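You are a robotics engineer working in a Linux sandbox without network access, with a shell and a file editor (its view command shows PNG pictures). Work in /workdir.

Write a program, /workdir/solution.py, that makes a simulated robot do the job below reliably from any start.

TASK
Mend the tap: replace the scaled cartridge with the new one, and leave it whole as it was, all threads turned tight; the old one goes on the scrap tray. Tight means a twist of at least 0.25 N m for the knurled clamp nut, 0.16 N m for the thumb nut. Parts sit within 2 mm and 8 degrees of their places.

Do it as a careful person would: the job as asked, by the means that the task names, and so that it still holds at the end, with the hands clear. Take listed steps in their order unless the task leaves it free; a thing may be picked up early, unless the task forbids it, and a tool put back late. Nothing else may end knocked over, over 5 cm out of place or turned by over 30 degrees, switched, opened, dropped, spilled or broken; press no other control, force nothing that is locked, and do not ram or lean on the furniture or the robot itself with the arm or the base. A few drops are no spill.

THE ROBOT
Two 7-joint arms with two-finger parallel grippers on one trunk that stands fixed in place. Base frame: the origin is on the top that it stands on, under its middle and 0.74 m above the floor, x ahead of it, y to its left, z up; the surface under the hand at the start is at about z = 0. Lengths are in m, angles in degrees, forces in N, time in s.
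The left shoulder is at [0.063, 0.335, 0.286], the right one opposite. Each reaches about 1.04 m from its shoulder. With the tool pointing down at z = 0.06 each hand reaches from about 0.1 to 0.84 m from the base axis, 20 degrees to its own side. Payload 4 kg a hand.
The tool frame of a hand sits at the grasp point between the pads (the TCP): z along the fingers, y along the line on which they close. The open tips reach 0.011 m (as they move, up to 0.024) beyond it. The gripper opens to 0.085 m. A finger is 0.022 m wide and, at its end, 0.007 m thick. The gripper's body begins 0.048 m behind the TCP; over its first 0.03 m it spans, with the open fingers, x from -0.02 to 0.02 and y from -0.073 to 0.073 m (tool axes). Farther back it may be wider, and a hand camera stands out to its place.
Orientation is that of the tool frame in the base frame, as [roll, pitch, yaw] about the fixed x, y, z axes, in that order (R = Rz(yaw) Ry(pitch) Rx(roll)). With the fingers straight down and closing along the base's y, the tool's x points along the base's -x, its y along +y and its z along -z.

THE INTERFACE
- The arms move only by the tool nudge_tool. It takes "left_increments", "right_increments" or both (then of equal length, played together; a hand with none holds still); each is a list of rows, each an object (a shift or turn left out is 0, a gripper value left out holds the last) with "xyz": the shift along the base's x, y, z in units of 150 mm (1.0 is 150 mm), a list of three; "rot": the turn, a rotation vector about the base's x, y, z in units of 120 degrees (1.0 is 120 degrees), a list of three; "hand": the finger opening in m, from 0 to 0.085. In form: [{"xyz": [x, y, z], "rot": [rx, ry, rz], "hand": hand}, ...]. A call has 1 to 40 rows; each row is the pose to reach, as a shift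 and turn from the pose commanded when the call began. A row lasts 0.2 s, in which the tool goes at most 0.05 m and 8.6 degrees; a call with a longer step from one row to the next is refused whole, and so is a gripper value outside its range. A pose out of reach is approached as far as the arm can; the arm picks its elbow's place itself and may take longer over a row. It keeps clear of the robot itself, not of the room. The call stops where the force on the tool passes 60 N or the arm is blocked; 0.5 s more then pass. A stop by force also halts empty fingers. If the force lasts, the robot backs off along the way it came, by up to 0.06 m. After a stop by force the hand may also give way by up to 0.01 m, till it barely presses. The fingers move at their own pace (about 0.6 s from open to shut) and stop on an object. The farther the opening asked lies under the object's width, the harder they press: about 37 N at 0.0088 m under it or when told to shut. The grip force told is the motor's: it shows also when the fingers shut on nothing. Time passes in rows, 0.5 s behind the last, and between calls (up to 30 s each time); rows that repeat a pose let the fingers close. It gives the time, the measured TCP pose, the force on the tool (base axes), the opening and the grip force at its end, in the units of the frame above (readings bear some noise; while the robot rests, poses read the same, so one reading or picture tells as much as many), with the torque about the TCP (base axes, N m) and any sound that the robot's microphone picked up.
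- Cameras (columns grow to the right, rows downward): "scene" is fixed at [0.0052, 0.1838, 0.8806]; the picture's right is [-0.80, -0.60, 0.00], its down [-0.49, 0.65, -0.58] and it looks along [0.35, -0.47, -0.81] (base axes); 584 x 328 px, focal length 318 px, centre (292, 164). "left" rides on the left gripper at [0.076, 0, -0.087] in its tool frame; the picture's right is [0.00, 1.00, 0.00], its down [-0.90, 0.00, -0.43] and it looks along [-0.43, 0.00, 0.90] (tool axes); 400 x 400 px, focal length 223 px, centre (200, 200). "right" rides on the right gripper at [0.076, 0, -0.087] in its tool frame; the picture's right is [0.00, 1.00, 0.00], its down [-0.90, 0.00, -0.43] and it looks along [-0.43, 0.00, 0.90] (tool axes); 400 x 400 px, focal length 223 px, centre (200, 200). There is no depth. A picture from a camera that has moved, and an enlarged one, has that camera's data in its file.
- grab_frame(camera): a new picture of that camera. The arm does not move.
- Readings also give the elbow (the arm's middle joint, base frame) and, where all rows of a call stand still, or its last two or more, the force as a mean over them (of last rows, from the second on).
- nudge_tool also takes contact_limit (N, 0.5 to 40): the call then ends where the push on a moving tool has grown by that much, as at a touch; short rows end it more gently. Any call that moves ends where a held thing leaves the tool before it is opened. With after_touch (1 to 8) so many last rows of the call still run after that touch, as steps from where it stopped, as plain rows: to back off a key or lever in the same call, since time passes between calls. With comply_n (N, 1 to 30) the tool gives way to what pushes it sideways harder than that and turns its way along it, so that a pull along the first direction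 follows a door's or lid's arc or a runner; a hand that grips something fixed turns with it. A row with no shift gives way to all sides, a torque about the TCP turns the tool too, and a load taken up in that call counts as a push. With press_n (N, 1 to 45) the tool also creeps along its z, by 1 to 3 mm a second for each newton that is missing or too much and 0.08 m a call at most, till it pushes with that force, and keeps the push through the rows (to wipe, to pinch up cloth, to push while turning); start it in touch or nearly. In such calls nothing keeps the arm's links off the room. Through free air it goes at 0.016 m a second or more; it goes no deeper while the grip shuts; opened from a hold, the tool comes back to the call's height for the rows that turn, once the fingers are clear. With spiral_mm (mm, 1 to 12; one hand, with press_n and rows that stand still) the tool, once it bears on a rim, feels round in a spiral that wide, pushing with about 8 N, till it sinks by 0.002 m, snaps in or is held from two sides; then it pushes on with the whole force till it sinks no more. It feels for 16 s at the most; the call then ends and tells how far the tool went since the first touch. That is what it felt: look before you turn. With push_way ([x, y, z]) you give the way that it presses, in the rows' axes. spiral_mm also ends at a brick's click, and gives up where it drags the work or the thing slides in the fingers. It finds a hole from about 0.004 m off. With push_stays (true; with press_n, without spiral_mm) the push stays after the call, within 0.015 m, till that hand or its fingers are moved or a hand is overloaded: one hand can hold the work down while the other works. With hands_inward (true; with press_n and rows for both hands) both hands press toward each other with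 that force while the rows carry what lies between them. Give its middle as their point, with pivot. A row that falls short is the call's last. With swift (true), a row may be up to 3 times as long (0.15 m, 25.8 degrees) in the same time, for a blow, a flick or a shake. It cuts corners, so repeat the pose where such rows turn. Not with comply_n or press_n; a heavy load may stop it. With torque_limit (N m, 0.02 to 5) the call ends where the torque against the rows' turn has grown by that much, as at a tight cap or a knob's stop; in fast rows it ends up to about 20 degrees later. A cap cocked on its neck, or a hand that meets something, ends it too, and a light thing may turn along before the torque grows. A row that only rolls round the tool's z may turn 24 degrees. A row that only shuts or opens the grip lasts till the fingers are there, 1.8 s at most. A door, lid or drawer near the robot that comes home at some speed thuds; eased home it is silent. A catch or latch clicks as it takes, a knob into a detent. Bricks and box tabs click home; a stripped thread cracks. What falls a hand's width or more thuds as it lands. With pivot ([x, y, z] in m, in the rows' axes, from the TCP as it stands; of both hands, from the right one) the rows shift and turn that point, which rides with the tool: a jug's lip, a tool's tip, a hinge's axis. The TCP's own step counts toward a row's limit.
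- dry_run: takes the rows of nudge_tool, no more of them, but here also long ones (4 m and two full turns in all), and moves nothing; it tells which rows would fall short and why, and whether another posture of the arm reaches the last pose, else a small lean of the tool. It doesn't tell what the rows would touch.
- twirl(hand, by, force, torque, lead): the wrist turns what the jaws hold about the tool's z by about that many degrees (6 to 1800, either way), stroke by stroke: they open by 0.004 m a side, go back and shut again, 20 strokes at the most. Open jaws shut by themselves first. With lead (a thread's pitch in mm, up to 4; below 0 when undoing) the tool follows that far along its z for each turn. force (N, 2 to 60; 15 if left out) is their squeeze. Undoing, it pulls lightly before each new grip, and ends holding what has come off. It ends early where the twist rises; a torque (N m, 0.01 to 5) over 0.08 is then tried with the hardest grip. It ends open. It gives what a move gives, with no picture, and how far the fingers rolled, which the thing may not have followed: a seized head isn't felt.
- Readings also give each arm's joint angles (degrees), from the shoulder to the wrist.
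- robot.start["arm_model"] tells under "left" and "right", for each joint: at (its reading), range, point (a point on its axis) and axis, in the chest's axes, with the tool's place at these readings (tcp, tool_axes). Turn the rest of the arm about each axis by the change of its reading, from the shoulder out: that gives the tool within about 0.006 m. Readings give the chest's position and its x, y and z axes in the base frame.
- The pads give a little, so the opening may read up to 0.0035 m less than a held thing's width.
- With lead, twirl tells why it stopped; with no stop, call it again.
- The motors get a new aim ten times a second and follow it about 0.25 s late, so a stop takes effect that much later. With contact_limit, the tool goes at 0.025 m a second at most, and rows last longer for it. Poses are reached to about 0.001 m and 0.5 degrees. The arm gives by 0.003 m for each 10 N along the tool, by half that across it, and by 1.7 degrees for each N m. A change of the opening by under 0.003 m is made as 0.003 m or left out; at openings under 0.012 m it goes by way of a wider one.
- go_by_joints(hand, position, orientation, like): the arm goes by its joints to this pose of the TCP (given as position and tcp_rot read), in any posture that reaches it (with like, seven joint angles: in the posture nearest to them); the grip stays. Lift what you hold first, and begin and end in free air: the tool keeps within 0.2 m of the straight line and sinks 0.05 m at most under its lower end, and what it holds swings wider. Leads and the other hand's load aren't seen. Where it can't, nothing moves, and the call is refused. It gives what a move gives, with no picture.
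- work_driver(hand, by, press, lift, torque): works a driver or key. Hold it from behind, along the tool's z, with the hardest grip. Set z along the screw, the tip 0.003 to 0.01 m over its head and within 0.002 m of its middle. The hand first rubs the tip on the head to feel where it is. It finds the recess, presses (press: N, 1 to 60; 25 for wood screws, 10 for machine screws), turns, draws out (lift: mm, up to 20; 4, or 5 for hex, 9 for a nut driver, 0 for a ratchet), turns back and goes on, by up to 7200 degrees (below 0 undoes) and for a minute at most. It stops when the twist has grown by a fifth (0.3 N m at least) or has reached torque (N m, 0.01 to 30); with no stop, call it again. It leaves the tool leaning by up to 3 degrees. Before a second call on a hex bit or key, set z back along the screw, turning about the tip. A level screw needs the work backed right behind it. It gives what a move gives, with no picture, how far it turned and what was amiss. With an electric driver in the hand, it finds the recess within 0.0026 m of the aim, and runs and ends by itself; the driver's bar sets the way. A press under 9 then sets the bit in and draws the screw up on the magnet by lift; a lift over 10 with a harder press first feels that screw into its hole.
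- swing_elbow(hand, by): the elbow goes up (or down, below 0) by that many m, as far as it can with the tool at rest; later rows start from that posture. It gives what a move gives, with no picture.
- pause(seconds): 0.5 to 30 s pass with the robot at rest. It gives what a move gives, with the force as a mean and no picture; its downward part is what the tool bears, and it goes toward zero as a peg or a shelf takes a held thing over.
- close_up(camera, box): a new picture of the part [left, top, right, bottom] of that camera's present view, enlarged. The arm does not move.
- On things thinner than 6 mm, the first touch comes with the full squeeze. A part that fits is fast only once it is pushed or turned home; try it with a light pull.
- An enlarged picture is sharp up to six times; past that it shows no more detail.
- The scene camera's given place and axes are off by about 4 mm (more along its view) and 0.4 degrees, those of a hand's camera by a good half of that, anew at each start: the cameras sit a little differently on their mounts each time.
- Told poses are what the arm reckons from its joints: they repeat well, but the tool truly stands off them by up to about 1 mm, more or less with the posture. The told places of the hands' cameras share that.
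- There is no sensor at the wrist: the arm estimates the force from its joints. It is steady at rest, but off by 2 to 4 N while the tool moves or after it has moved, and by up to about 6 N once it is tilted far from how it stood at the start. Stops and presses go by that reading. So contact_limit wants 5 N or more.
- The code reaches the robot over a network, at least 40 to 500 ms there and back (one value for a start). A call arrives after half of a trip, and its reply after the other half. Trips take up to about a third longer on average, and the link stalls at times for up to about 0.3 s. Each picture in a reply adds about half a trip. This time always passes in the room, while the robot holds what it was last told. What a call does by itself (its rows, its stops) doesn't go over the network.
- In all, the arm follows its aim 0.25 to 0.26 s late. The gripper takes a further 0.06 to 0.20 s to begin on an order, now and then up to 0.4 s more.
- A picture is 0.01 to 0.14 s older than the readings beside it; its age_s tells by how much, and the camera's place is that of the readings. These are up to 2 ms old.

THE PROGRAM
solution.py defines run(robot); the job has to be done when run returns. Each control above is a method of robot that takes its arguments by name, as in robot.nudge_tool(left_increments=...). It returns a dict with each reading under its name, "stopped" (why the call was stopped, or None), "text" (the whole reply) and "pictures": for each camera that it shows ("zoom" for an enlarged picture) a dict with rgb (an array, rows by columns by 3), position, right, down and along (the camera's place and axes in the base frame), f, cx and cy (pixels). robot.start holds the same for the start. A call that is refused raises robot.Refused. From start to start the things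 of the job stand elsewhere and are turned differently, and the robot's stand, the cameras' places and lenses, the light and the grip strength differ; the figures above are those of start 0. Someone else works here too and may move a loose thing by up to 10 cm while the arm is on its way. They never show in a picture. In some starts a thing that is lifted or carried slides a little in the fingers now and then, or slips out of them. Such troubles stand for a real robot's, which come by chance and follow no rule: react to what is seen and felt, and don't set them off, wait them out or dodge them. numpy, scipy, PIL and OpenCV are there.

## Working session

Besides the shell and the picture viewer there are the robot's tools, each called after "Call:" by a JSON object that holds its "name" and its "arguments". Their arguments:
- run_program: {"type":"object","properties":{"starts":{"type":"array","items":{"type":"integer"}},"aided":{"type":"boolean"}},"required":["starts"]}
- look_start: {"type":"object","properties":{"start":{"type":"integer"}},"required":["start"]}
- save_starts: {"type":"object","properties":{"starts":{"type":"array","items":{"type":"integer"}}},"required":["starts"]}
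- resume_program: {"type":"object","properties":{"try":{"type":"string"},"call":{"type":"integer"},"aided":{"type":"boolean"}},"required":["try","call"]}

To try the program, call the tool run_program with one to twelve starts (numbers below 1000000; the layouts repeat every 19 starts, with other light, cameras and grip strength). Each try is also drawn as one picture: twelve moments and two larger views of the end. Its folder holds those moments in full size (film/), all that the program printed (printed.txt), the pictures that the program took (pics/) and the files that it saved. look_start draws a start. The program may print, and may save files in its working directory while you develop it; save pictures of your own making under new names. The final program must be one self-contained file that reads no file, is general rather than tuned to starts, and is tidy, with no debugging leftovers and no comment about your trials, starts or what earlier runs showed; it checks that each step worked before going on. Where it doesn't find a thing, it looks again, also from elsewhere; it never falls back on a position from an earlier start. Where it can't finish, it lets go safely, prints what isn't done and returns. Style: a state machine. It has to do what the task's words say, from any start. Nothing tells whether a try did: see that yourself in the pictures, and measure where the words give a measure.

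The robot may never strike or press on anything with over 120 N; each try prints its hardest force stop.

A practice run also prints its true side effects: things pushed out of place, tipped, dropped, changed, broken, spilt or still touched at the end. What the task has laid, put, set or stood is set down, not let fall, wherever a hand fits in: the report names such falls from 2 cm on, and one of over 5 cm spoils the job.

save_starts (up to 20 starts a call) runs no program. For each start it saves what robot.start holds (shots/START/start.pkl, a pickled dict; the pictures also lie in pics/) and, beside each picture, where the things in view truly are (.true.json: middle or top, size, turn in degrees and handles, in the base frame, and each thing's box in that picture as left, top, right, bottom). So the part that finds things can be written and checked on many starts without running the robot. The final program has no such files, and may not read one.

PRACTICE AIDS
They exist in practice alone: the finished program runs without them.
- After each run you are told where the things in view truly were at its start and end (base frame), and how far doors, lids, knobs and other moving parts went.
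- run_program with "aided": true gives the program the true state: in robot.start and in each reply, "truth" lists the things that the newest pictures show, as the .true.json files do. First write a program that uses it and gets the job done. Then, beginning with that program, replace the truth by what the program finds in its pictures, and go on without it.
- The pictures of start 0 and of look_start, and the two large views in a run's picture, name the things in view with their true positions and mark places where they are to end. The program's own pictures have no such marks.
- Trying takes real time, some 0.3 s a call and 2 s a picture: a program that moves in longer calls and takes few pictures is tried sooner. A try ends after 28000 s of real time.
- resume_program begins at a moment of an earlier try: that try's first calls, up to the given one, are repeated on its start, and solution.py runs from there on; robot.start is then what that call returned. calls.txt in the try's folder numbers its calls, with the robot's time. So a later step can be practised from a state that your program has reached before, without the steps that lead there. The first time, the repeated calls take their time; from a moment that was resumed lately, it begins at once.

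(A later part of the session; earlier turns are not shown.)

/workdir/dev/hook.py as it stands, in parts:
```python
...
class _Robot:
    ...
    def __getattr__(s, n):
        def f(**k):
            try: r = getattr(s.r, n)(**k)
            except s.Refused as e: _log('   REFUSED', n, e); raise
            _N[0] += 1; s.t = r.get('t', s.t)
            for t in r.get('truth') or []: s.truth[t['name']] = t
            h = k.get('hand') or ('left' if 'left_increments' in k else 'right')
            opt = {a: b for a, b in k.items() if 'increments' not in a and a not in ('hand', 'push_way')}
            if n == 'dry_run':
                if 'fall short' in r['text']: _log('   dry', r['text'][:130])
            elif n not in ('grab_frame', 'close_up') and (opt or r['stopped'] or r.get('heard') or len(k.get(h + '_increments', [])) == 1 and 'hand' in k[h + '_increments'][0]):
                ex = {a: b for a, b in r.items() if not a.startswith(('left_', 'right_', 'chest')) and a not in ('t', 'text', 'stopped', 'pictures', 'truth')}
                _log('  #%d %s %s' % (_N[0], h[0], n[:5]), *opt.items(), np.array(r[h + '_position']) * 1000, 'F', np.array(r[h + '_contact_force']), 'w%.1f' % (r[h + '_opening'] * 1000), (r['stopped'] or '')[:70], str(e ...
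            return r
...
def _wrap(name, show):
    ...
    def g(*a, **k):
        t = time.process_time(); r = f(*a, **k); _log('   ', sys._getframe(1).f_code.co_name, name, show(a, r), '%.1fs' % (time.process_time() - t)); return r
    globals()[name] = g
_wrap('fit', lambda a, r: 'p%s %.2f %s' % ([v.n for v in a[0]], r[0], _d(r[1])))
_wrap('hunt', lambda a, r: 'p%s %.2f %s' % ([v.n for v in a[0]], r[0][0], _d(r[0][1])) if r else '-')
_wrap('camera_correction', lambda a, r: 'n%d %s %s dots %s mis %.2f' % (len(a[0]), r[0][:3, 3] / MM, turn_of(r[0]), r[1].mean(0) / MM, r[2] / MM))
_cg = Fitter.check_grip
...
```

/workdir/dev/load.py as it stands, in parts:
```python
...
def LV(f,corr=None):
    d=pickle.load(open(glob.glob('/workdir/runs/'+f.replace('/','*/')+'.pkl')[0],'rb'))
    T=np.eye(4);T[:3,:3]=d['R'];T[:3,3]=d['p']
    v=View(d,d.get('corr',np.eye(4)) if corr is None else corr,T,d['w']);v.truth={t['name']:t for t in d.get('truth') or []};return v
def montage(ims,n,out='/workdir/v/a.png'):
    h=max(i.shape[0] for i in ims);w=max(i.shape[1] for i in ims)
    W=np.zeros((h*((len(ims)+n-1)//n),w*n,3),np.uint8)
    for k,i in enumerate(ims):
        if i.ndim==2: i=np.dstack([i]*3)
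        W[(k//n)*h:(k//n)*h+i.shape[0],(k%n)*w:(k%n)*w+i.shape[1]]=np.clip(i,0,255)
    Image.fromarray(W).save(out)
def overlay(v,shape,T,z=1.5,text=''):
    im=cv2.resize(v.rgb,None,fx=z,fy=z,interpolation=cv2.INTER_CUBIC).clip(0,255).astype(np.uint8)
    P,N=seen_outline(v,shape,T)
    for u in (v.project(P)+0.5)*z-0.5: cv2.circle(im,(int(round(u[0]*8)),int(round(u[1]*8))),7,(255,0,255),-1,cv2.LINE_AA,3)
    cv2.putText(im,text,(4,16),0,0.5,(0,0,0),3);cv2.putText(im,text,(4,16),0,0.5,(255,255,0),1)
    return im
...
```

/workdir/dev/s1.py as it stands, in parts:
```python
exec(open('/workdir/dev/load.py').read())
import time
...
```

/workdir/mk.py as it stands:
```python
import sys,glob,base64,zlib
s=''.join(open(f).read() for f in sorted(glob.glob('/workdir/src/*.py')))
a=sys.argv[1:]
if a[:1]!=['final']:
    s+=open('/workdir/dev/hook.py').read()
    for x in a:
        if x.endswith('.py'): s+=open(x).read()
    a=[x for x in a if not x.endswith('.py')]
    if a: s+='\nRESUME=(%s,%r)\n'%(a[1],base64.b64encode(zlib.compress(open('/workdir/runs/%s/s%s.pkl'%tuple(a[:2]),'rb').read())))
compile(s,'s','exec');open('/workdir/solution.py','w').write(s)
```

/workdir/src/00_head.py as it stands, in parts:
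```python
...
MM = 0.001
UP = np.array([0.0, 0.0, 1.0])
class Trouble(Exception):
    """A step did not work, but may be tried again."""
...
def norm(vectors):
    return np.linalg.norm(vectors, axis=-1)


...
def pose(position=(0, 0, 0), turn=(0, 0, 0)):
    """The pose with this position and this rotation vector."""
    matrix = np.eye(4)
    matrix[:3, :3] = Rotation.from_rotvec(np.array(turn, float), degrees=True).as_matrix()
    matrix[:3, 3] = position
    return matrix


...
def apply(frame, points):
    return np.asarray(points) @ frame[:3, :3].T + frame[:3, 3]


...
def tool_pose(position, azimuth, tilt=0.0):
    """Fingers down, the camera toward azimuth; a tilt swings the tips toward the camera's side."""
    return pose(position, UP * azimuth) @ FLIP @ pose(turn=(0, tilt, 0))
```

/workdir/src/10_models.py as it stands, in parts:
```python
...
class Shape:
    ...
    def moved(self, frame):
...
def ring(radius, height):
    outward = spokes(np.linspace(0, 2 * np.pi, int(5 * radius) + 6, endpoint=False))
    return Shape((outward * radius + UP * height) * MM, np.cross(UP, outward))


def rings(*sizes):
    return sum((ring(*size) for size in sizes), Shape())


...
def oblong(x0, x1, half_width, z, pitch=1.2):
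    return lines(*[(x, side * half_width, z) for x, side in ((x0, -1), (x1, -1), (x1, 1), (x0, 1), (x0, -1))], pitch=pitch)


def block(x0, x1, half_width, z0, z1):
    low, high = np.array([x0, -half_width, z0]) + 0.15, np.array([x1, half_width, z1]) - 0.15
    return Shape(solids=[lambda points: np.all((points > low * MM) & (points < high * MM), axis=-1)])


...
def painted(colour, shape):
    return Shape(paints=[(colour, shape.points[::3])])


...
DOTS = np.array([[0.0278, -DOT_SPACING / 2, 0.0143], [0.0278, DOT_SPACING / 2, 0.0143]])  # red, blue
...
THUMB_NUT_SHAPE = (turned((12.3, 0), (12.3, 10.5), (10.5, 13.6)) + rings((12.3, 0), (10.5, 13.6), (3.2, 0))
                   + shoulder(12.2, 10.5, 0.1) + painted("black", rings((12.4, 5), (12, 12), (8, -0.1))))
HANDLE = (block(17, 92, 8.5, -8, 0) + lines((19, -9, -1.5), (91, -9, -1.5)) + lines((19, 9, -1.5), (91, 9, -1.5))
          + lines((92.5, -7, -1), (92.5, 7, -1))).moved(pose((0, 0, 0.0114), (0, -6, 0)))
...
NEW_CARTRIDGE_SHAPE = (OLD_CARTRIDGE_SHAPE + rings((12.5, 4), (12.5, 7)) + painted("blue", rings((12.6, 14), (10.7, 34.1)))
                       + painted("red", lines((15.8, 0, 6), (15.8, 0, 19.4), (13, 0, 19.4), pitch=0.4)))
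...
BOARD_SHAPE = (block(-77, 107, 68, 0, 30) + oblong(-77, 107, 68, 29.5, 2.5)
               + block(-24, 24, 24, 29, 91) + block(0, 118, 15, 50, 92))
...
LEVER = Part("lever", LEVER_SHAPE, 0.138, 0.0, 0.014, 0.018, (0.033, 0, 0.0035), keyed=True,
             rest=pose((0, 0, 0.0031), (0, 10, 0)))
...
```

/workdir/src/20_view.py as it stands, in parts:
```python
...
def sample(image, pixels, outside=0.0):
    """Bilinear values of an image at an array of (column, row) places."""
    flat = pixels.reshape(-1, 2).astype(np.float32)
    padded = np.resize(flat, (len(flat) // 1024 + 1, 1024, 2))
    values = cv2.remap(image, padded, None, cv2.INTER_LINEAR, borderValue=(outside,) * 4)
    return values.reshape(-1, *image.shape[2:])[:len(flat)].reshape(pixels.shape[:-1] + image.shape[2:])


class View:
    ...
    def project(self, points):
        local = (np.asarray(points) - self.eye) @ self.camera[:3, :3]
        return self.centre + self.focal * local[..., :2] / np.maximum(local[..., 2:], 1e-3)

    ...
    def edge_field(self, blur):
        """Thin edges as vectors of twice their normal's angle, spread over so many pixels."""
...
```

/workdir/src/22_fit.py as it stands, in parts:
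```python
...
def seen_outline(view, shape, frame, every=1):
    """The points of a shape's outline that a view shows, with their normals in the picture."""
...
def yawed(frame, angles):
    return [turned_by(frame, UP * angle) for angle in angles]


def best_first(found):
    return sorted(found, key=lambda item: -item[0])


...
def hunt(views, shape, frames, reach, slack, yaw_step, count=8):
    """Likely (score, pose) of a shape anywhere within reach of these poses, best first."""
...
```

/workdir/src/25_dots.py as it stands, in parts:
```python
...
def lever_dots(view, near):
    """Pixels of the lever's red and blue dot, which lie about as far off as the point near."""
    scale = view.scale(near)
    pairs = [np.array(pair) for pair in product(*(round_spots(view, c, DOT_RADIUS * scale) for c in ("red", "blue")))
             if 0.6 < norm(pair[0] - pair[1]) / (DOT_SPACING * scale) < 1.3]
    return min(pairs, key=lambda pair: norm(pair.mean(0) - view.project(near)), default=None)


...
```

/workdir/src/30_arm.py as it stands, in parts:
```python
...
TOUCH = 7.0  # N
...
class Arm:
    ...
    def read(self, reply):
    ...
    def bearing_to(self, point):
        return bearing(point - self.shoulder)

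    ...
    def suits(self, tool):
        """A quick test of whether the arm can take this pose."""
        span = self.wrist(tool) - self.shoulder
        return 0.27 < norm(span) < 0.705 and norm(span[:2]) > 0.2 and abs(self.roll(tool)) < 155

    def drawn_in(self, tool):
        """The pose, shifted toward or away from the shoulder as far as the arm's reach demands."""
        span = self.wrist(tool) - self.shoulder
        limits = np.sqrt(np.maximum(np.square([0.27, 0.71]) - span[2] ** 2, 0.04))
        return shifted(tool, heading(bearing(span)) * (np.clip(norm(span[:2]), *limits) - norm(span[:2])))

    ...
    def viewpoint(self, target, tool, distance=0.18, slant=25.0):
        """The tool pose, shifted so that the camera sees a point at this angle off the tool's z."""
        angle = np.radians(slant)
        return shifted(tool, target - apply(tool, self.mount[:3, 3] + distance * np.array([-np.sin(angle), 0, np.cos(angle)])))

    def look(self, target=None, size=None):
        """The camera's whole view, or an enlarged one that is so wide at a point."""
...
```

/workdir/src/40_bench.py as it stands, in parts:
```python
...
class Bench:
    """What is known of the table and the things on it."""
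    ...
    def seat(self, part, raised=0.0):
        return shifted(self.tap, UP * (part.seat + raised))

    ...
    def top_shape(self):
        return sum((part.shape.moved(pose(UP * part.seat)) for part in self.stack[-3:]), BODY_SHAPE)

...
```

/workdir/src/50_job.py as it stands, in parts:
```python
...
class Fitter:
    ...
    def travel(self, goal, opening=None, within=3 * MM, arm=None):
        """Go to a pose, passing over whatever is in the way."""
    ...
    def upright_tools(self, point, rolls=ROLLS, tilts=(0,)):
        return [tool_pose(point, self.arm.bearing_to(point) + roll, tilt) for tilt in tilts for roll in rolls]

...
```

Call:
{"name": "run_program", "arguments": {"starts": [0], "aided": true}}

```text
start 0: the program ran to its end; ended at 51 s after 31 calls; force stops 0; side effects: none; picture: runs/017_start0/film.png
truly, at the start (base frame, m): new cartridge middle [0.266, 0.008, 0.036], turned -88.0 degrees; tap lever middle [0.27, -0.14, 0.149], turned -90.0 degrees; dome cover middle [0.308, -0.14, 0.12], turned -90.0 degrees; thumb nut middle [0.308, -0.14, 0.159], turned -90.0 degrees; scrap tray middle [0.248, -0.362, 0.014], turned -21.0 degrees; mixer tap leaflet middle [0.561, -0.24, 0.133], turned -91.0 degrees; folded blue t-shirt middle [0.594, 0.244, 0.03], turned 91.0 degrees; folded grey t-shirt middle [0.598, 0.251, 0.01], turned 89.0 degrees; spare mixer tap middle [0.29, -0.14, 0.058], turned -90.0 degrees; blue spares tray middle [0.267, 0.028, 0.006], turned -88.0 degrees; yellow whale t-shirt middle [0.604, -0.547, 0.033], its own corners (two of the hem, then the upper outer ends) [[0.692, -0.512, 0.013], [0.61, -0.507, 0.002], [0.527, -0.479, 0.004], [0.639, -0.639, 0.001]], the middle of its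 top edge [0.523, -0.585, 0.006], 21% lying open
truly, at the end (base frame, m): new cartridge middle [0.266, 0.008, 0.036], turned -88.0 degrees; tap lever middle [0.27, -0.14, 0.149], turned -90.0 degrees; dome cover middle [0.308, -0.14, 0.12], turned -90.0 degrees; thumb nut middle [0.308, -0.14, 0.159], turned -90.0 degrees; scrap tray middle [0.248, -0.362, 0.014], turned -21.0 degrees; mixer tap leaflet middle [0.561, -0.24, 0.133], turned -91.0 degrees; spare mixer tap middle [0.29, -0.14, 0.058], turned -90.0 degrees; blue spares tray middle [0.267, 0.028, 0.006], turned -88.0 degrees; folded blue t-shirt middle [0.594, 0.244, 0.03], turned 91.0 degrees; folded grey t-shirt middle [0.598, 0.251, 0.01], turned 89.0 degrees
!! 31 ['calibrate'] None the dots on the lever were not found
Traceback (most recent call last):
  File "solution.py", line 1438, in run
    try: j.run()
         ~~~~~^^
  File "solution.py", line 1132, in run
    state = state()
  File "solution.py", line 1418, in g
    return f(s)
  File "solution.py", line 1187, in calibrate
    raise Trouble("the dots on the lever were not found")
<run_path>.Trouble: the dots on the lever were not found
```

```bash
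cd /workdir && cat runs/017_start0/log.txt; cat > pv.py <<'EOF'
import sys
exec(open('/workdir/dev/load.py').read())
a=sys.argv[1:];n=int(a[0]);ims=[]
for x in a[1:]:
    if '_' in x: run=x;continue
    im=LV(run+'/p'+x).rgb.astype(np.uint8).copy();cv2.putText(im,run+' p'+x,(4,16),0,0.5,(255,0,255),1);ims.append(im)
montage(ims,n)
EOF
sed -i "s#glob.glob('/workdir/runs/'+f.replace('/','\*/')+'.pkl')\[0\]#(glob.glob('/workdir/runs/'+f+'.pkl')+glob.glob('/workdir/runs/'+f.replace('/','*/')+'.pkl'))[0]#" dev/load.py
ls runs/017_start0; python pv.py 4 017_start0 4 5 6 7
```

```text
== #0 t0 find_tap 
    find_tap hunt p[1, 2, 3] 0.47 [ 535.3 -132.3    0. ] y89.3 l0.0 4.4s
    find_tap hunt p[1, 2, 3] 0.22 [ 413.3 -363.4    0. ] y67.2 l0.0 1.4s
== #11 t29 calibrate 
   dry right hand would fall short: row 2 (row 2: joint 1 at its end (1 is at the shoulder); short by 0.015 m and 21.0 degrees; another p
!! TROUBLE the dots on the lever were not found
Traceback (most recent call last):
  File "solution.py", line 1438, in run
    try: j.run()
         ~~~~~^^
  File "solution.py", line 1132, in run
    state = state()
  File "solution.py", line 1418, in g
    return f(s)
  File "solution.py", line 1187, in calibrate
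    raise Trouble("the dots on the lever were not found")
<run_path>.Trouble: the dots on the lever were not found

END cpu 7
calls.txt
film
film.png
log.txt
p1.pkl
p2.pkl
p3.pkl
p4.pkl
p5.pkl
p6.pkl
p7.pkl
p8.pkl
p9.pkl
pics
printed.txt
s0.pkl
s11.pkl
solution.py
```

View /workdir/v/a.png

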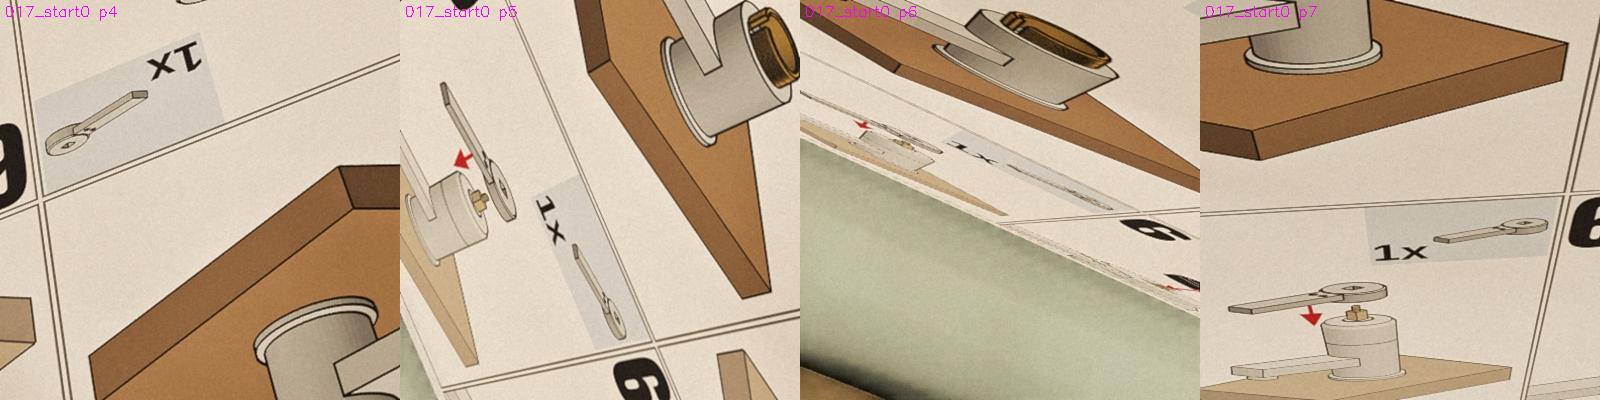

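```bash
cd /workdir && cat > dev/s2.py <<'EOF'
exec(open('/workdir/dev/load.py').read())
import time
sets=[([LV('017_start0/p%d'%i) for i in (1,2,3)],(.308,-.14))]+[([LV('016_start%d/sv_%s'%(k,n)) for n in ('left','mid','right')],p) for k,p in ((2,(.331,.178)),(3,(.258,.21)),(5,(.258,-.09)),(6,(.258,-.19)),(8,(.208,-.14)),(9,(.258,-.09)))]
B2=BOARD_SHAPE+painted('wood',oblong(-65,95,56,30.5,4))
B3=B2+(HANDLE+ring(18,14)+ring(11,27)).moved(pose(UP*.138))
for V,p in sets:
    out=[]
    for sh in (BOARD_SHAPE,B2,B3):
        frames=[f for x,y in product((0.2,0.4,0.6),(-0.4,-0.2,0,0.2,0.4)) for f in yawed(pose((x,y,0)),range(90,270,9))]
        r=hunt(V,sh,frames,0.1,0.006,9,16)
        ok=[norm(T[:2,3]-p)<0.012 for s,T in r]
        out.append('%.2f(%d)/%.2f'%(max([s for (s,T),o in zip(r,ok) if o],default=0),sum(ok),max([s for (s,T),o in zip(r,ok) if norm(T[:2,3]-p)>0.05],default=0)))
    T=pose((*p,0),UP*(135 if p[0]==.331 else 180))
    h=[np.median(sample(cv2.cvtColor(v.rgb,cv2.COLOR_RGB2HSV),v.project(apply(T,B2.paints[0][1]))),0).round(2) for v in V[1:]]
    print(out,*h)
EOF
python dev/s2.py
```

```text
['0.45(3)/0.47', '0.46(6)/0.33', '0.49(5)/0.29'] [ 36.45   0.32 205.8 ] [ 35.12   0.26 213.34]
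['0.60(4)/0.30', '0.60(5)/0.28', '0.53(6)/0.22'] [ 36.22   0.32 222.  ] [ 29.8    0.27 157.53]
['0.54(2)/0.33', '0.54(2)/0.30', '0.53(2)/0.18'] [ 42.19   0.3  253.48] [ 27.43   0.37 196.92]
['0.49(3)/0.34', '0.49(7)/0.16', '0.47(7)/0.16'] [ 37.75   0.2  206.95] [ 31.85   0.18 228.14]
['0.46(3)/0.28', '0.46(3)/0.25', '0.43(3)/0.21'] [ 38.14   0.25 210.79] [ 34.83   0.22 221.51]
['0.41(5)/0.34', '0.41(10)/0.31', '0.37(11)/0.10'] [ 36.25   0.37 223.43] [ 39.65   0.22 222.91]
['0.61(2)/0.52', '0.61(5)/0.29', '0.50(3)/0.25'] [ 38.64   0.33 195.46] [ 39.64   0.22 208.13]
```

```bash
cd /workdir && cat > ed.py <<'EOF'
def rep(f,*pairs):
    import glob
    f=glob.glob('/workdir/src/%s*'%f)[0] if '/' not in f else f
    s=open(f).read()
    for a,b in zip(pairs[::2],pairs[1::2]):
        if isinstance(a,tuple):
            i=s.index(a[0]);j=s.index(a[1],i) if a[1] else len(s);s=s[:i]+b+s[j:]
        else:
            assert s.count(a)==1,(s.count(a),a);s=s.replace(a,b)
    open(f,'w').write(s)
EOF
python - <<'EOF'
from ed import rep
rep('10','"wood": (31, 13, 0.25)','"wood": (34, 13, 0.22)',
'''oblong(-77, 107, 68, 29.5, 2.5)
               + block(-24, 24, 24, 29, 91) + block(0, 118, 15, 50, 92))
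''','''oblong(-77, 107, 68, 29.5, 2.5) + painted("wood", oblong(-65, 95, 56, 30.5, 4))
               + block(-24, 24, 24, 29, 91) + block(0, 118, 15, 50, 92))
WHOLE_TAP_SHAPE = BOARD_SHAPE + (HANDLE + rings((18, 14), (11, 27))).moved(pose(UP * 0.138))
''')
rep('50',('        score, self.bench.tap = hunt(views, BOARD_SHAPE, frames, 0.1','        frames = [frame @ pose((-0.22'),'''        for _, self.bench.tap in distinct(hunt(views, WHOLE_TAP_SHAPE, frames, 0.1, 6 * MM, 9, 16), 0.02)[:3]:
            near = apply(self.bench.seat(LEVER), DOTS.mean(0))
            self.travel(self.arm.drawn_in(self.arm.viewpoint(near, self.upright_tools(near)[0], 0.33)), within=0.02)
            if lever_dots(self.arm.look(near, 0.1), near) is not None:
                break
        else:
            self.bench.tap = None
            raise Trouble("the tap was not found")
''')
rep('22','def scan(','''def distinct(found, apart):
    """Those of the (score, pose) pairs that are not close to a better one."""
    kept = []
    for score, frame in best_first(found):
        if all(norm((frame - other)[:3, 3]) > apart for _, other in kept):
            kept.append((score, frame))
    return kept


def scan(''')
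EOF
python mk.py
```

```text
(no output)
```

Call:
{"name": "run_program", "arguments": {"starts": [0], "aided": true}}

```text
start 0: the program ran to its end; ended at 267 s after 91 calls; force stops 0; side effects: none; picture: runs/018_start0/film.png
truly, at the start (base frame, m): new cartridge middle [0.266, 0.008, 0.036], turned -88.0 degrees; tap lever middle [0.27, -0.14, 0.149], turned -90.0 degrees; dome cover middle [0.308, -0.14, 0.12], turned -90.0 degrees; thumb nut middle [0.308, -0.14, 0.159], turned -90.0 degrees; scrap tray middle [0.248, -0.362, 0.014], turned -21.0 degrees; mixer tap leaflet middle [0.561, -0.24, 0.133], turned -91.0 degrees; folded blue t-shirt middle [0.594, 0.244, 0.03], turned 91.0 degrees; folded grey t-shirt middle [0.598, 0.251, 0.01], turned 89.0 degrees; spare mixer tap middle [0.29, -0.14, 0.058], turned -90.0 degrees; blue spares tray middle [0.267, 0.028, 0.006], turned -88.0 degrees; yellow whale t-shirt middle [0.604, -0.547, 0.033], its own corners (two of the hem, then the upper outer ends) [[0.692, -0.512, 0.013], [0.61, -0.507, 0.002], [0.527, -0.479, 0.004], [0.639, -0.639, 0.001]], the middle of its top edge [0.523, -0.585, 0.006], 21% lying open
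truly, at the end (base frame, m): new cartridge middle [0.266, 0.008, 0.036], turned -88.0 degrees; tap lever middle [0.27, -0.14, 0.147], turned -90.0 degrees; dome cover middle [0.308, -0.14, 0.12], turned -90.0 degrees; thumb nut middle [0.413, 0.036, 0.007], turned -170.0 degrees; scrap tray middle [0.248, -0.362, 0.014], turned -21.0 degrees; blue spares tray middle [0.267, 0.028, 0.006], turned -88.0 degrees; spare mixer tap middle [0.291, -0.14, 0.058], turned -90.0 degrees; folded blue t-shirt middle [0.594, 0.244, 0.03], turned 91.0 degrees; folded grey t-shirt middle [0.598, 0.251, 0.01], turned 89.0 degrees; mixer tap leaflet middle [0.561, -0.24, 0.133], turned -91.0 degrees
!! 91 ['search'] thumb nut it was not found
Traceback (most recent call last):
  File "solution.py", line 1453, in run
    try: j.run()
         ~~~~~^^
  File "solution.py", line 1142, in run
    state = state()
  File "solution.py", line 1433, in g
    return f(s)
  File "solution.py", line 1231, in search
    raise Trouble("it was not found")
<run_path>.Trouble: it was not found
```

```bash
cd /workdir && cat runs/018_start0/log.txt
```

```text
== #0 t0 find_tap 
    find_tap hunt p[1, 2, 3] 0.49 [ 308.6 -138.4    0. ] y-179.3 l0.0 8.2s
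    find_tap hunt p[1, 2, 3] 0.57 [ 467.  -234.5    0. ] y179.5 l0.0 1.5s
== #11 t27 calibrate 
    calibrate camera_correction n7 [ 1.05 -0.56 -0.58] [-0.21  0.02  0.01] dots [ 280.5  -140.43  152.2 ] mis 0.14 0.1s
== #32 t49 chart 
    find_fixture hunt p[12, 13, 14] 0.35 [270.6  27.8   0. ] y-88.1 l0.0 3.5s
    find_fixture hunt p[12, 13, 14] 0.52 [ 251.4 -362.6    0. ] y-21.4 l0.0 2.7s
== #39 t60 search new cartridge
    search hunt p[15] 0.57 [269.1   6.9   4. ] y88.8 l0.0 4.1s
    search fit p[16, 17] 0.43 [267.9   7.7   3.1] y179.7 l0.0 1.4s
== #48 t82 take_off thumb nut
  #51 l nudge [ 306.7 -140.   219.4] F [ 1.2  0.6 -1.7] w39.6  {"left joints allow a turn about the tool's z of": [140.0, -290.0]}
    check_tap hunt p[18] 0.46 [ 310.5 -139.6   -0.1] y-179.9 l0.0 0.2s
    check_tap fit p[19] 0.33 [ 308.5 -140.8   -0.1] y-179.9 l0.0 1.0s
  #58 l nudge ('contact_limit', 7.0) [ 308.7 -140.9  177.8] F [0.8 0.4 0.2] w39.6  {"left joints allow a turn about the tool's z of": [140.0, -300.0]}
  #59 l twirl ('by', -540) ('lead', -0.8) ('force', 40) [ 309.  -140.   180.2] F [ 2.1  1.  -2.1] w38.0  {'fingers rolled': -540.0, 'strokes': 5}
  #64 l twirl ('by', -540) ('lead', -0.8) ('force', 40) [ 308.5 -139.9  181. ] F [ 1.1  0.2 -0.9] w38.0  {'fingers rolled': -540.0, 'strokes': 4}
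  #69 l twirl ('by', -540) ('lead', -0.8) ('force', 40) [ 308.9 -140.5  187.1] F [ 2.3  0.4 -0.3] w24.8 it has come off its thread and is still held {'fingers rolled': -460.0, 'strokes': 3}
== #71 t242 put_down thumb nut
    check_grip fit p[20] 0.54 [ 306.7 -137.6  193.8] y100.2 l0.7 0.2s
    grip [ 0.    0.   26.63] pitch -0.0 spin -37.3 -> [ 3.14 -0.   22.45] pitch -0.9 spin -37.3 True
  #77 l nudge ('contact_limit', 7.0) [413.4  36.9  26.9] F [ 1.7  0.5 -0.5] w24.8 stopped in row 11 (left hand): the force on the tool changed by as muc {"left joints allow a turn about the tool's z of": [230.0, -230.0], 'stopped in row 11 (left hand)': "the force on the tool changed by as much as was asked; the commanded pose now lies on the row's li
  #78 l nudge [413.4  36.9  26.8] F [ 1.8  0.2 -0.8] w40.0  {"left joints allow a turn about the tool's z of": [230.0, -230.0]}
    check_place fit p[21] 0.37 [413.1  36.1   0. ] y-78.0 l0.0 0.1s
== #82 t256 search thumb nut
    search hunt p[22] 0.58 [413.7  36.1   0. ] y-5.2 l0.0 0.2s
    search fit p[23, 24] 0.36 [413.2  36.3   0.5] y-53.2 l0.0 0.5s
!! TROUBLE it was not found
Traceback (most recent call last):
  File "solution.py", line 1453, in run
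    try: j.run()
         ~~~~~^^
  File "solution.py", line 1142, in run
    state = state()
  File "solution.py", line 1433, in g
    return f(s)
  File "solution.py", line 1231, in search
    raise Trouble("it was not found")
<run_path>.Trouble: it was not found

END cpu 27
```

```bash
cd /workdir && python - <<'EOF'
from ed import rep
rep('/workdir/dev/hook.py',"a.startswith(('left_', 'right_', 'chest'))","a.startswith(('left', 'right', 'chest', 'stopped'))",
"        t = time.process_time(); r = f(*a, **k);","""        t = time.process_time(); r = f(*a, **k)
        if name in ('fit', 'hunt') and r:
            s, T = r if name == 'fit' else r[0]
            for v in a[0]: np.save('o%d.npy' % v.n, np.r_[[[s, s]], v.project(seen_outline(v, a[1], T)[0])])
       """)
open('pv.py','w').write('''import sys,os
exec(open('/workdir/dev/load.py').read())
a=sys.argv[1:];n=int(a[0]);ims=[]
for x in a[1:]:
    if '_' in x: run=x;continue
    raw=x.endswith('r');ed=x.endswith('e');x=x.rstrip('re');v=LV(run+'/p'+x)
    im=v.rgb.astype(np.uint8).copy();f='/workdir/runs/%s/o%s.npy'%(run,x);t=run+' p'+x
    if ed: im=np.dstack([(norm(v.edge_field(0.9))*255).astype(np.uint8)]*3)
    if os.path.exists(f) and not raw:
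        o=np.load(f);t+=' %.2f'%o[0,0]
        for u in o[1:]: cv2.circle(im,(int(round(u[0]*8)),int(round(u[1]*8))),5,(255,0,255),-1,cv2.LINE_AA,3)
    cv2.putText(im,t,(4,16),0,0.5,(0,0,0),3);cv2.putText(im,t,(4,16),0,0.5,(255,255,0),1);ims.append(im)
montage(ims,n)
''')
exec(open('/workdir/dev/load.py').read())
L=lambda n:LV('018_start0/p%d'%n)
b=Bench()
o=lambda n,sh,p,y:overlay(L(n),sh,pose(np.array(p)*MM,UP*y),1.0)
ims=[o(16,NEW_CARTRIDGE_SHAPE,(267.9,7.7,3.1),179.7),o(19,b.top_shape(),(308.5,-140.8,-.1),180),o(20,THUMB_NUT_SHAPE,(306.7,-137.6,193.8),0),o(21,THUMB_NUT_SHAPE,(413.1,36.1,0),0)]
montage(ims+[norm(L(n).edge_field(.9))*255 for n in (16,19,20,21)],4)
EOF
```

```text
(no output)
```

View /workdir/v/a.png

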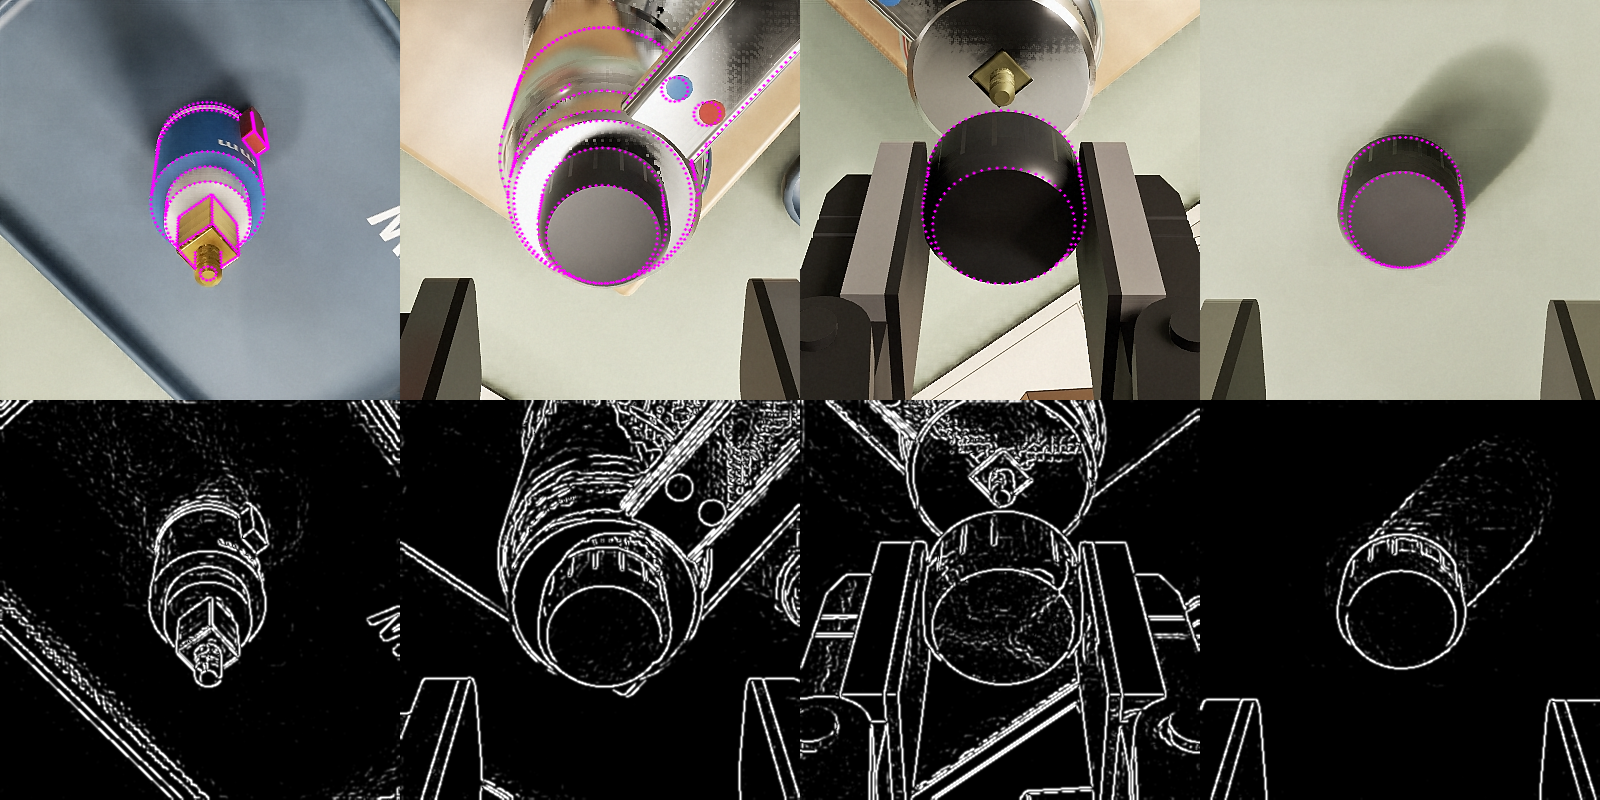

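```bash
cd /workdir && python - <<'EOF'
from ed import rep
rep('50',('        for roll, tilt, distance in ((130','            if arm.suits(goal) and bench'),'''        for roll, tilt, distance, slant in CALIBRATION_VIEWS:
            goal = arm.viewpoint(near, tool_pose(near, arm.bearing_to(near) + roll, tilt), distance, slant)
''','''SPARE = 0.016''','''CALIBRATION_VIEWS = ((110, 0, 0.18, -3), (90, 0, 0.23, 45), (50, 25, 0.27, 25), (0, 0, 0.18, 25), (0, 20, 0.2, -3),
                     (-40, -15, 0.2, 25), (-70, 0, 0.18, -3), (-90, 0, 0.23, 45), (-130, 0, 0.18, 20))  # roll, tilt, distance, slant
SPARE = 0.016''')
EOF
python mk.py
```

```text
(no output)
```

Call:
{"name": "run_program", "arguments": {"starts": [0], "aided": true}}

```text
start 0: the program ran to its end; ended at 746 s after 247 calls; force stops 0; side effects: none; picture: runs/019_start0/film.png
truly, at the start (base frame, m): new cartridge middle [0.266, 0.008, 0.036], turned -88.0 degrees; tap lever middle [0.27, -0.14, 0.149], turned -90.0 degrees; dome cover middle [0.308, -0.14, 0.12], turned -90.0 degrees; thumb nut middle [0.308, -0.14, 0.159], turned -90.0 degrees; scrap tray middle [0.248, -0.362, 0.014], turned -21.0 degrees; mixer tap leaflet middle [0.561, -0.24, 0.133], turned -91.0 degrees; folded blue t-shirt middle [0.594, 0.244, 0.03], turned 91.0 degrees; folded grey t-shirt middle [0.598, 0.251, 0.01], turned 89.0 degrees; spare mixer tap middle [0.29, -0.14, 0.058], turned -90.0 degrees; blue spares tray middle [0.267, 0.028, 0.006], turned -88.0 degrees; yellow whale t-shirt middle [0.604, -0.547, 0.033], its own corners (two of the hem, then the upper outer ends) [[0.692, -0.512, 0.013], [0.61, -0.507, 0.002], [0.527, -0.479, 0.004], [0.639, -0.639, 0.001]],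 the middle of its top edge [0.523, -0.585, 0.006], 21% lying open
truly, at the end (base frame, m): new cartridge middle [0.304, -0.135, 0.144], turned -80.0 degrees; tap lever middle [0.095, -0.135, 0.007], turned -176.0 degrees; knurled clamp nut middle [0.129, -0.02, 0.013], turned 29.0 degrees; dome cover middle [0.405, 0.135, 0.018], turned 162.0 degrees; thumb nut middle [0.415, 0.039, 0.007], turned -169.0 degrees; scaled cartridge middle [0.235, -0.352, 0.036], turned 128.0 degrees; scrap tray middle [0.248, -0.362, 0.014], turned -21.0 degrees; spare mixer tap middle [0.288, -0.139, 0.058], turned -79.0 degrees; blue spares tray middle [0.267, 0.028, 0.006], turned -88.0 degrees; mixer tap leaflet middle [0.561, -0.24, 0.133], turned -91.0 degrees
!! 247 ['fasten'] new cartridge the left hand did not arrive. stopped in row 4 (left hand): the held thing left the tool; the commanded pose is now the measured one

    try: j.run()
         ~~~~~^^
  File "solution.py", line 1144, in run
    state = state()
  File "solution.py", line 1439, in g
    return f(s)
  File "solution.py", line 1359, in fasten
    arm.rise(0.055, step=0.015)
    ~~~~~~~~^^^^^^^^^^^^^^^^^^^
  File "solution.py", line 742, in rise
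    self.move(shifted(self.tool, UP * height), step=step, within=0.02)
    ~~~~~~~~~^^^^^^^^^^^^^^^^^^^^^^^^^^^^^^^^^^^^^^^^^^^^^^^^^^^^^^^^^
  File "solution.py", line 739, in move
    raise Trouble(f"the {self.name} hand did not arrive. {stopped}")
<run_path>.Trouble: the left hand did not arrive. stopped in row 4 (left hand): the held thing left the tool; the commanded pose is now the measured one
```

```bash
cd /workdir && cut -c1-210 runs/019_start0/log.txt | sed 's/stopped in row [0-9]* ([a-z]* hand): the force on the tool changed.*/TOUCH/; s/  */ /g'
```

```text
== #0 t0 find_tap 
 find_tap hunt p[1, 2, 3] 0.49 [ 309.3 -138.3 0. ] y-179.2 l0.0 10.8s
 find_tap hunt p[1, 2, 3] 0.56 [ 467. -235.1 0. ] y179.5 l0.0 1.3s
== #11 t30 calibrate 
 calibrate camera_correction n9 [1.4 0.18 3.51] [-0.05 -0.11 -0.15] dots [ 280.65 -140.29 152.69] mis 0.11 0.1s
== #38 t54 chart 
 find_fixture hunt p[14, 15, 16] 0.33 [270.4 28.1 0. ] y-88.1 l0.0 3.6s
 find_fixture hunt p[14, 15, 16] 0.50 [ 252.4 -360.2 0. ] y-21.3 l0.0 2.8s
== #45 t66 search new cartridge
 search hunt p[17] 0.57 [268.9 8. 4. ] y91.8 l0.0 4.4s
 search fit p[18, 19] 0.64 [268.1 7.9 3.9] y-177.5 l0.0 1.2s
== #54 t88 take_off thumb nut
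 #57 l nudge [ 308. -139.2 219.7] F [ 2.6 1.1 -1.3] w39.6 
 check_tap hunt p[20] 0.31 [ 304.6 -138.4 0.4] y180.0 l0.0 0.2s
 check_tap fit p[21] 0.51 [ 308.5 -140.3 0.4] y180.0 l0.0 0.9s
 #64 l nudge ('contact_limit', 7.0) [ 308.8 -140.1 179.1] F [ 2.4 0.5 -1.6] w39.6 
 #65 l twirl ('by', -540) ('lead', -0.8) ('force', 40) [ 308.8 -139.8 181.1] F [ 1.2 1.1 -0.5] w37.6 {'fingers rolled': -540.0, 'strokes': 5}
 #70 l twirl ('by', -540) ('lead', -0.8) ('force', 40) [ 308.5 -139.8 182.7] F [ 2.4 0.5 -1.9] w37.6 {'fingers rolled': -540.0, 'strokes': 4}
 #75 l twirl ('by', -540) ('lead', -0.8) ('force', 40) [ 308.9 -140.2 187.7] F [ 2.2 0.1 -0.3] w24.8 it has come off its thread and is still held {'fingers rolled': -460.0, 'strokes': 3}
== #77 t247 put_down thumb nut
 check_grip fit p[22] 0.51 [ 307.8 -139.5 190. ] y99.8 l0.6 0.2s
 grip [ 0. 0. 26.63] pitch -0.0 spin -37.4 -> [ 0. -0. 27.88] pitch -0.0 spin -37.4 True
 #83 l nudge ('contact_limit', 7.0) [415.2 39.6 27.9] F [1.3 2.1 0.2] w24.8 TOUCH
 #84 l nudge [415.2 39.6 27.8] F [ 1.4 1.9 -0.5] w40.0 
 check_place fit p[23] 0.61 [415.1 39.4 0. ] y-77.4 l0.0 0.1s
== #88 t261 take_off lever
 check_tap hunt p[24] 0.39 [ 305.6 -140.2 0.4] y179.8 l0.0 0.2s
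 check_tap fit p[25] 0.39 [ 308.6 -140.1 0.4] y179.8 l0.0 1.1s
 #97 l nudge ('contact_limit', 7.0) [ 278.3 -140.4 168.2] F [ 1.9 2.1 -0.6] w34.0 
 #98 l nudge [ 278.2 -140.3 168.3] F [ 1.9 2.1 -0.2] w19.2 
== #100 t276 put_down lever
 check_grip fit p[26] 0.72 [ 308.5 -140.4 172.4] y-179.9 l3.0 0.4s
 grip [35.25 0. 23.94] pitch -10.4 spin -180.0 -> [35.13 0.17 23.73] pitch -13.3 spin -179.8 True
 #105 l nudge ('contact_limit', 7.0) [ 95.7 -139.4 29.1] F [0. 1.9 0. ] w18.8 TOUCH
 #106 l nudge [ 95.7 -139.4 29. ] F [ 0.2 1.7 -0.4] w34.0 
 check_place fit p[27] 0.64 [ 97.8 -173.8 3.1] y94.0 l10.0 0.4s
== #110 t287 take_off dome cover
 check_tap hunt p[28] 0.42 [ 305.1 -139.6 0.4] y-180.0 l0.0 0.2s
 check_tap fit p[29] 0.48 [ 308.7 -140. 0.4] y-180.0 l0.0 1.3s
 #119 r nudge ('contact_limit', 7.0) [ 318.9 -157.8 45.6] F [-1.6 1.8 0.4] w85.3 TOUCH
 #120 r nudge ('press_n', 40) ('push_stays', True) [ 318.8 -157.7 45.3] F [-1.9 0.9 40.2] w85.6 
 check_tap fit p[30] 0.49 [ 308.7 -139.9 0.4] y-180.0 l0.0 1.2s
 #126 l nudge ('contact_limit', 7.0) [ 308.8 -140.2 135.6] F [ 2.5 2.6 -0.6] w64.0 
 #127 l nudge [ 308.7 -140.2 136.5] F [1.6 2.8 3.1] w47.6 
 #128 l nudge [ 308.7 -140.4 160.2] F [ 2.8 2.2 -1. ] w47.6 {'heard': 'pop'}
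== #132 t327 put_down dome cover
 check_grip fit p[31] 0.63 [ 308.9 -140.1 171.6] y-180.0 l0.3 0.2s
 grip [ 0.19 0. 34.11] pitch 0.1 spin 102.8 -> [ 0.19 0. 34.17] pitch 0.1 spin 102.8 True
 #137 l nudge ('contact_limit', 7.0) [404.7 135.4 34.8] F [ 2.8 1.2 -0.8] w47.6 TOUCH
 #138 l nudge [404.7 135.4 34.8] F [ 2.9 1.2 -0.8] w63.3 
 check_place fit p[32] 0.58 [405. 135.2 0. ] y72.3 l0.0 0.1s
== #142 t339 take_off clamp nut
 check_tap hunt p[33] 0.38 [ 304.8 -141.7 0.4] y-179.7 l0.0 0.2s
 check_tap fit p[34] 0.65 [ 308.7 -140.4 0.4] y-179.7 l0.0 1.0s
 #151 l nudge ('contact_limit', 7.0) [ 308.9 -140.9 134.7] F [ 1.2 0.7 -0.5] w56.4 
 #152 l twirl ('by', -540) ('lead', -1.5) ('force', 40) [ 308.8 -139.9 138.1] F [ 3.3 2. -0.7] w60.0 {'fingers rolled': -540.0, 'strokes': 4}
 #156 l twirl ('by', -540) ('lead', -1.5) ('force', 40) [ 308.7 -140.3 141.3] F [ 2.1 0. -2.2] w60.0 {'fingers rolled': -540.0, 'strokes': 4}
 #161 l twirl ('by', -540) ('lead', -1.5) ('force', 40) [ 308.7 -140.1 143.8] F [ 1.2 1.1 -1.1] w59.6 it turns too hard, or the strokes slip, at about 0.78 N m {'fingers rolled': -293.0, 'strokes': 5}
 #163 l twirl ('by', -540) ('lead', -1.5) ('force', 40) [ 310. -136.2 143.2] F [ 2.6 1. -1.6] w59.6 it turns too hard, or the strokes slip, at about 0.79 N m {'fingers rolled': -307.0, 'strokes': 5}
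 #167 l twirl ('by', -540) ('lead', -1.5) ('force', 40) [ 305.7 -132.4 143.7] F [ 2. 1.5 -2.1] w59.6 {'fingers rolled': -539.0, 'strokes': 7}
 #169 l twirl ('by', -540) ('lead', -1.5) ('force', 40) [ 305. -135.6 149.7] F [ 0.9 0.9 -1.9] w40.4 it has come off its thread and is still held {'fingers rolled': -280.0, 'strokes': 2}
== #171 t640 put_down clamp nut
 check_grip fit p[35] 0.35 [ 306.2 -136.4 185.2] y100.1 l0.5 0.4s
 grip [ 0. 0. 26.64] pitch 0.0 spin -37.1 -> [ 0. 0. 26.25] pitch 0.0 spin -37.1 True
 #177 l nudge ('contact_limit', 7.0) [130. -20.2 27.5] F [ 1.1 1.8 -1.7] w40.4 TOUCH
 #178 l nudge [130. -20.3 27.5] F [ 1. 1.3 -2. ] w56.4 
 check_place fit p[36] 0.67 [129.4 -20.1 0. ] y-76.8 l0.0 0.2s
== #182 t654 take_off scaled cartridge
 check_tap hunt p[37] 0.45 [ 303.1 -135.7 0.4] y-168.9 l0.0 0.2s
 check_tap fit p[38] 0.54 [ 305.9 -135.6 0.4] y-168.9 l0.0 0.6s
 #190 r nudge ('contact_limit', 7.0) [ 320. -150.9 45.2] F [-0.8 0.1 1. ] w85.3 TOUCH
 #191 r nudge ('press_n', 40) ('push_stays', True) [ 320. -150.7 45. ] F [-2.1 -1.4 42. ] w85.6 
 check_tap fit p[39] 0.53 [ 305.9 -135.6 0.4] y-168.9 l0.0 0.6s
 #197 l nudge ('contact_limit', 7.0) [ 305.3 -135.4 142.5] F [-0.1 3.3 0.1] w41.3 
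 #198 l nudge [ 305.7 -135.8 142.4] F [ 1.6 1.7 -0.6] w24.8 
== #203 t691 put_down scaled cartridge
 check_grip fit p[40] 0.51 [ 305.6 -136.6 134.6] y-168.4 l2.6 0.3s
 grip [ 0.31 0. 46.01] pitch -0.1 spin 113.9 -> [-1.15 0.1 46.47] pitch 2.6 spin 114.4 True
 #209 l nudge ('contact_limit', 7.0) [ 233.8 -351.6 50.5] F [ 0.3 0.8 -2.6] w24.8 TOUCH
 #210 l nudge [ 233.8 -351.6 50.5] F [ 0.2 1. -2.5] w41.6 
 check_place fit p[41] 0.53 [ 234. -353.7 6. ] y37.8 l0.0 0.4s
== #214 t706 fetch new cartridge
 check_place fit p[42] 0.68 [268.5 8. 4. ] y-178.9 l0.0 0.5s
 #225 l nudge ('contact_limit', 7.0) [268.1 8.2 49.8] F [ 0.8 2. -1.4] w41.6 
 #226 l nudge [268.2 7.9 50.3] F [ 1. 1.9 -1.4] w24.8 
== #227 t720 set_on new cartridge
 check_tap hunt p[43] 0.39 [ 303.7 -136.7 0.4] y-168.9 l0.0 0.2s
 check_tap fit p[44] 0.64 [ 306.2 -135.5 0.4] y-168.9 l0.0 0.2s
 check_grip fit p[45] 0.56 [257.4 -83.7 155.3] y-166.9 l0.4 0.5s
 grip [ 0.1 0. 46.3] pitch -0.0 spin -121.1 -> [-1.68 0.42 46.32] pitch -0.2 spin -119.3 True
 #239 l nudge ('contact_limit', 7.0) [ 307.3 -136.4 142.3] F [ 0.9 1. -1.7] w24.8 TOUCH
 #240 l nudge [ 307.3 -136.4 142.2] F [ 0.8 1.1 -2.3] w41.3 
== #241 t734 fasten new cartridge
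 #245 l nudge ('contact_limit', 7.0) [ 306.2 -135.5 154.2] F [0.9 1.3 0.5] w20.4 TOUCH
 #246 l nudge ('press_n', 42) [ 305.5 -136.7 150.7] F [-6.5 12.9 40.5] w32.4 
 #247 l nudge [ 306.3 -135.9 183.6] F [ 1. 0.5 -2.6] w20.0 stopped in row 4 (left hand): the held thing left the tool; the comman 
!! TROUBLE the left hand did not arrive. stopped in row 4 (left hand): the held thing left the tool; the commanded pose is now the measured one
Traceback (most recent call last):
 File "solution.py", line 1459, in run
 try: j.run()
 ~~~~~^^
 File "solution.py", line 1144, in run
 state = state()
 File "solution.py", line 1439, in g
 return f(s)
 File "solution.py", line 1359, in fasten
 arm.rise(0.055, step=0.015)
 ~~~~~~~~^^^^^^^^^^^^^^^^^^^
 File "solution.py", line 742, in rise
 self.move(shifted(self.tool, UP * height), step=step, within=0.02)
 ~~~~~~~~~^^^^^^^^^^^^^^^^^^^^^^^^^^^^^^^^^^^^^^^^^^^^^^^^^^^^^^^^^
 File "solution.py", line 739, in move
 raise Trouble(f"the {self.name} hand did not arrive. {stopped}")
<run_path>.Trouble: the left hand did not arrive. stopped in row 4 (left hand): the held thing left the tool; the commanded pose is now the measured one

END cpu 44
```

```bash
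cd /workdir && cat > lg.sh <<'EOF'
cut -c1-200 /workdir/runs/$1/log.txt | sed 's/stopped in row [0-9]* ([a-z]* hand): the force on the tool changed.*/TOUCH/; s/  */ /g; s/(.contact_limit., 7.0)/feel/; s/ nudge//; s/(.lead., [-0-9.]*) //; s/.fingers rolled.: //' | grep -v '^ *\(File\|~\|state =\|return\|try\)'
EOF
python pv.py 4 019_start0 26 33 35 38 40 42 44 45; python - <<'EOF'
import pickle
for n in (34,35,38,42,45):
    d=pickle.load(open('/workdir/runs/019_start0/p%d.pkl'%n,'rb'));print(n,[(t['name'][:6],t['centre'],t['yaw'],t['tilt']) for t in d['truth'] if any(k in t['name'] for k in ('cartr','clamp','spare m'))])
EOF
```

```text
34 [('new ca', [0.266, 0.008, 0.036], -88.0, 0), ('spare ', [0.291, -0.14, 0.058], -90.0, 0), ('scaled', [0.306, -0.14, 0.128], -90.0, 0), ('knurle', [0.308, -0.14, 0.12], -90.0, 0)]
35 [('new ca', [0.266, 0.008, 0.036], -88.0, 0), ('spare ', [0.288, -0.139, 0.058], -79.0, 0), ('scaled', [0.304, -0.136, 0.128], -79.0, 1), ('knurle', [0.305, -0.136, 0.198], -154.0, 0)]
38 [('new ca', [0.266, 0.008, 0.036], -88.0, 0), ('spare ', [0.288, -0.139, 0.058], -79.0, 0), ('scaled', [0.304, -0.136, 0.128], -79.0, 1), ('knurle', [0.129, -0.02, 0.013], 29.0, 0)]
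42 [('new ca', [0.266, 0.008, 0.036], -88.0, 0), ('spare ', [0.288, -0.139, 0.058], -79.0, 0), ('scaled', [0.235, -0.352, 0.036], 128.0, 0), ('knurle', [0.129, -0.02, 0.013], 29.0, 0)]
45 [('new ca', [0.256, -0.084, 0.187], -78.0, 0), ('spare ', [0.288, -0.139, 0.058], -79.0, 0), ('scaled', [0.235, -0.352, 0.036], 128.0, 0), ('knurle', [0.129, -0.02, 0.013], 29.0, 0)]
```

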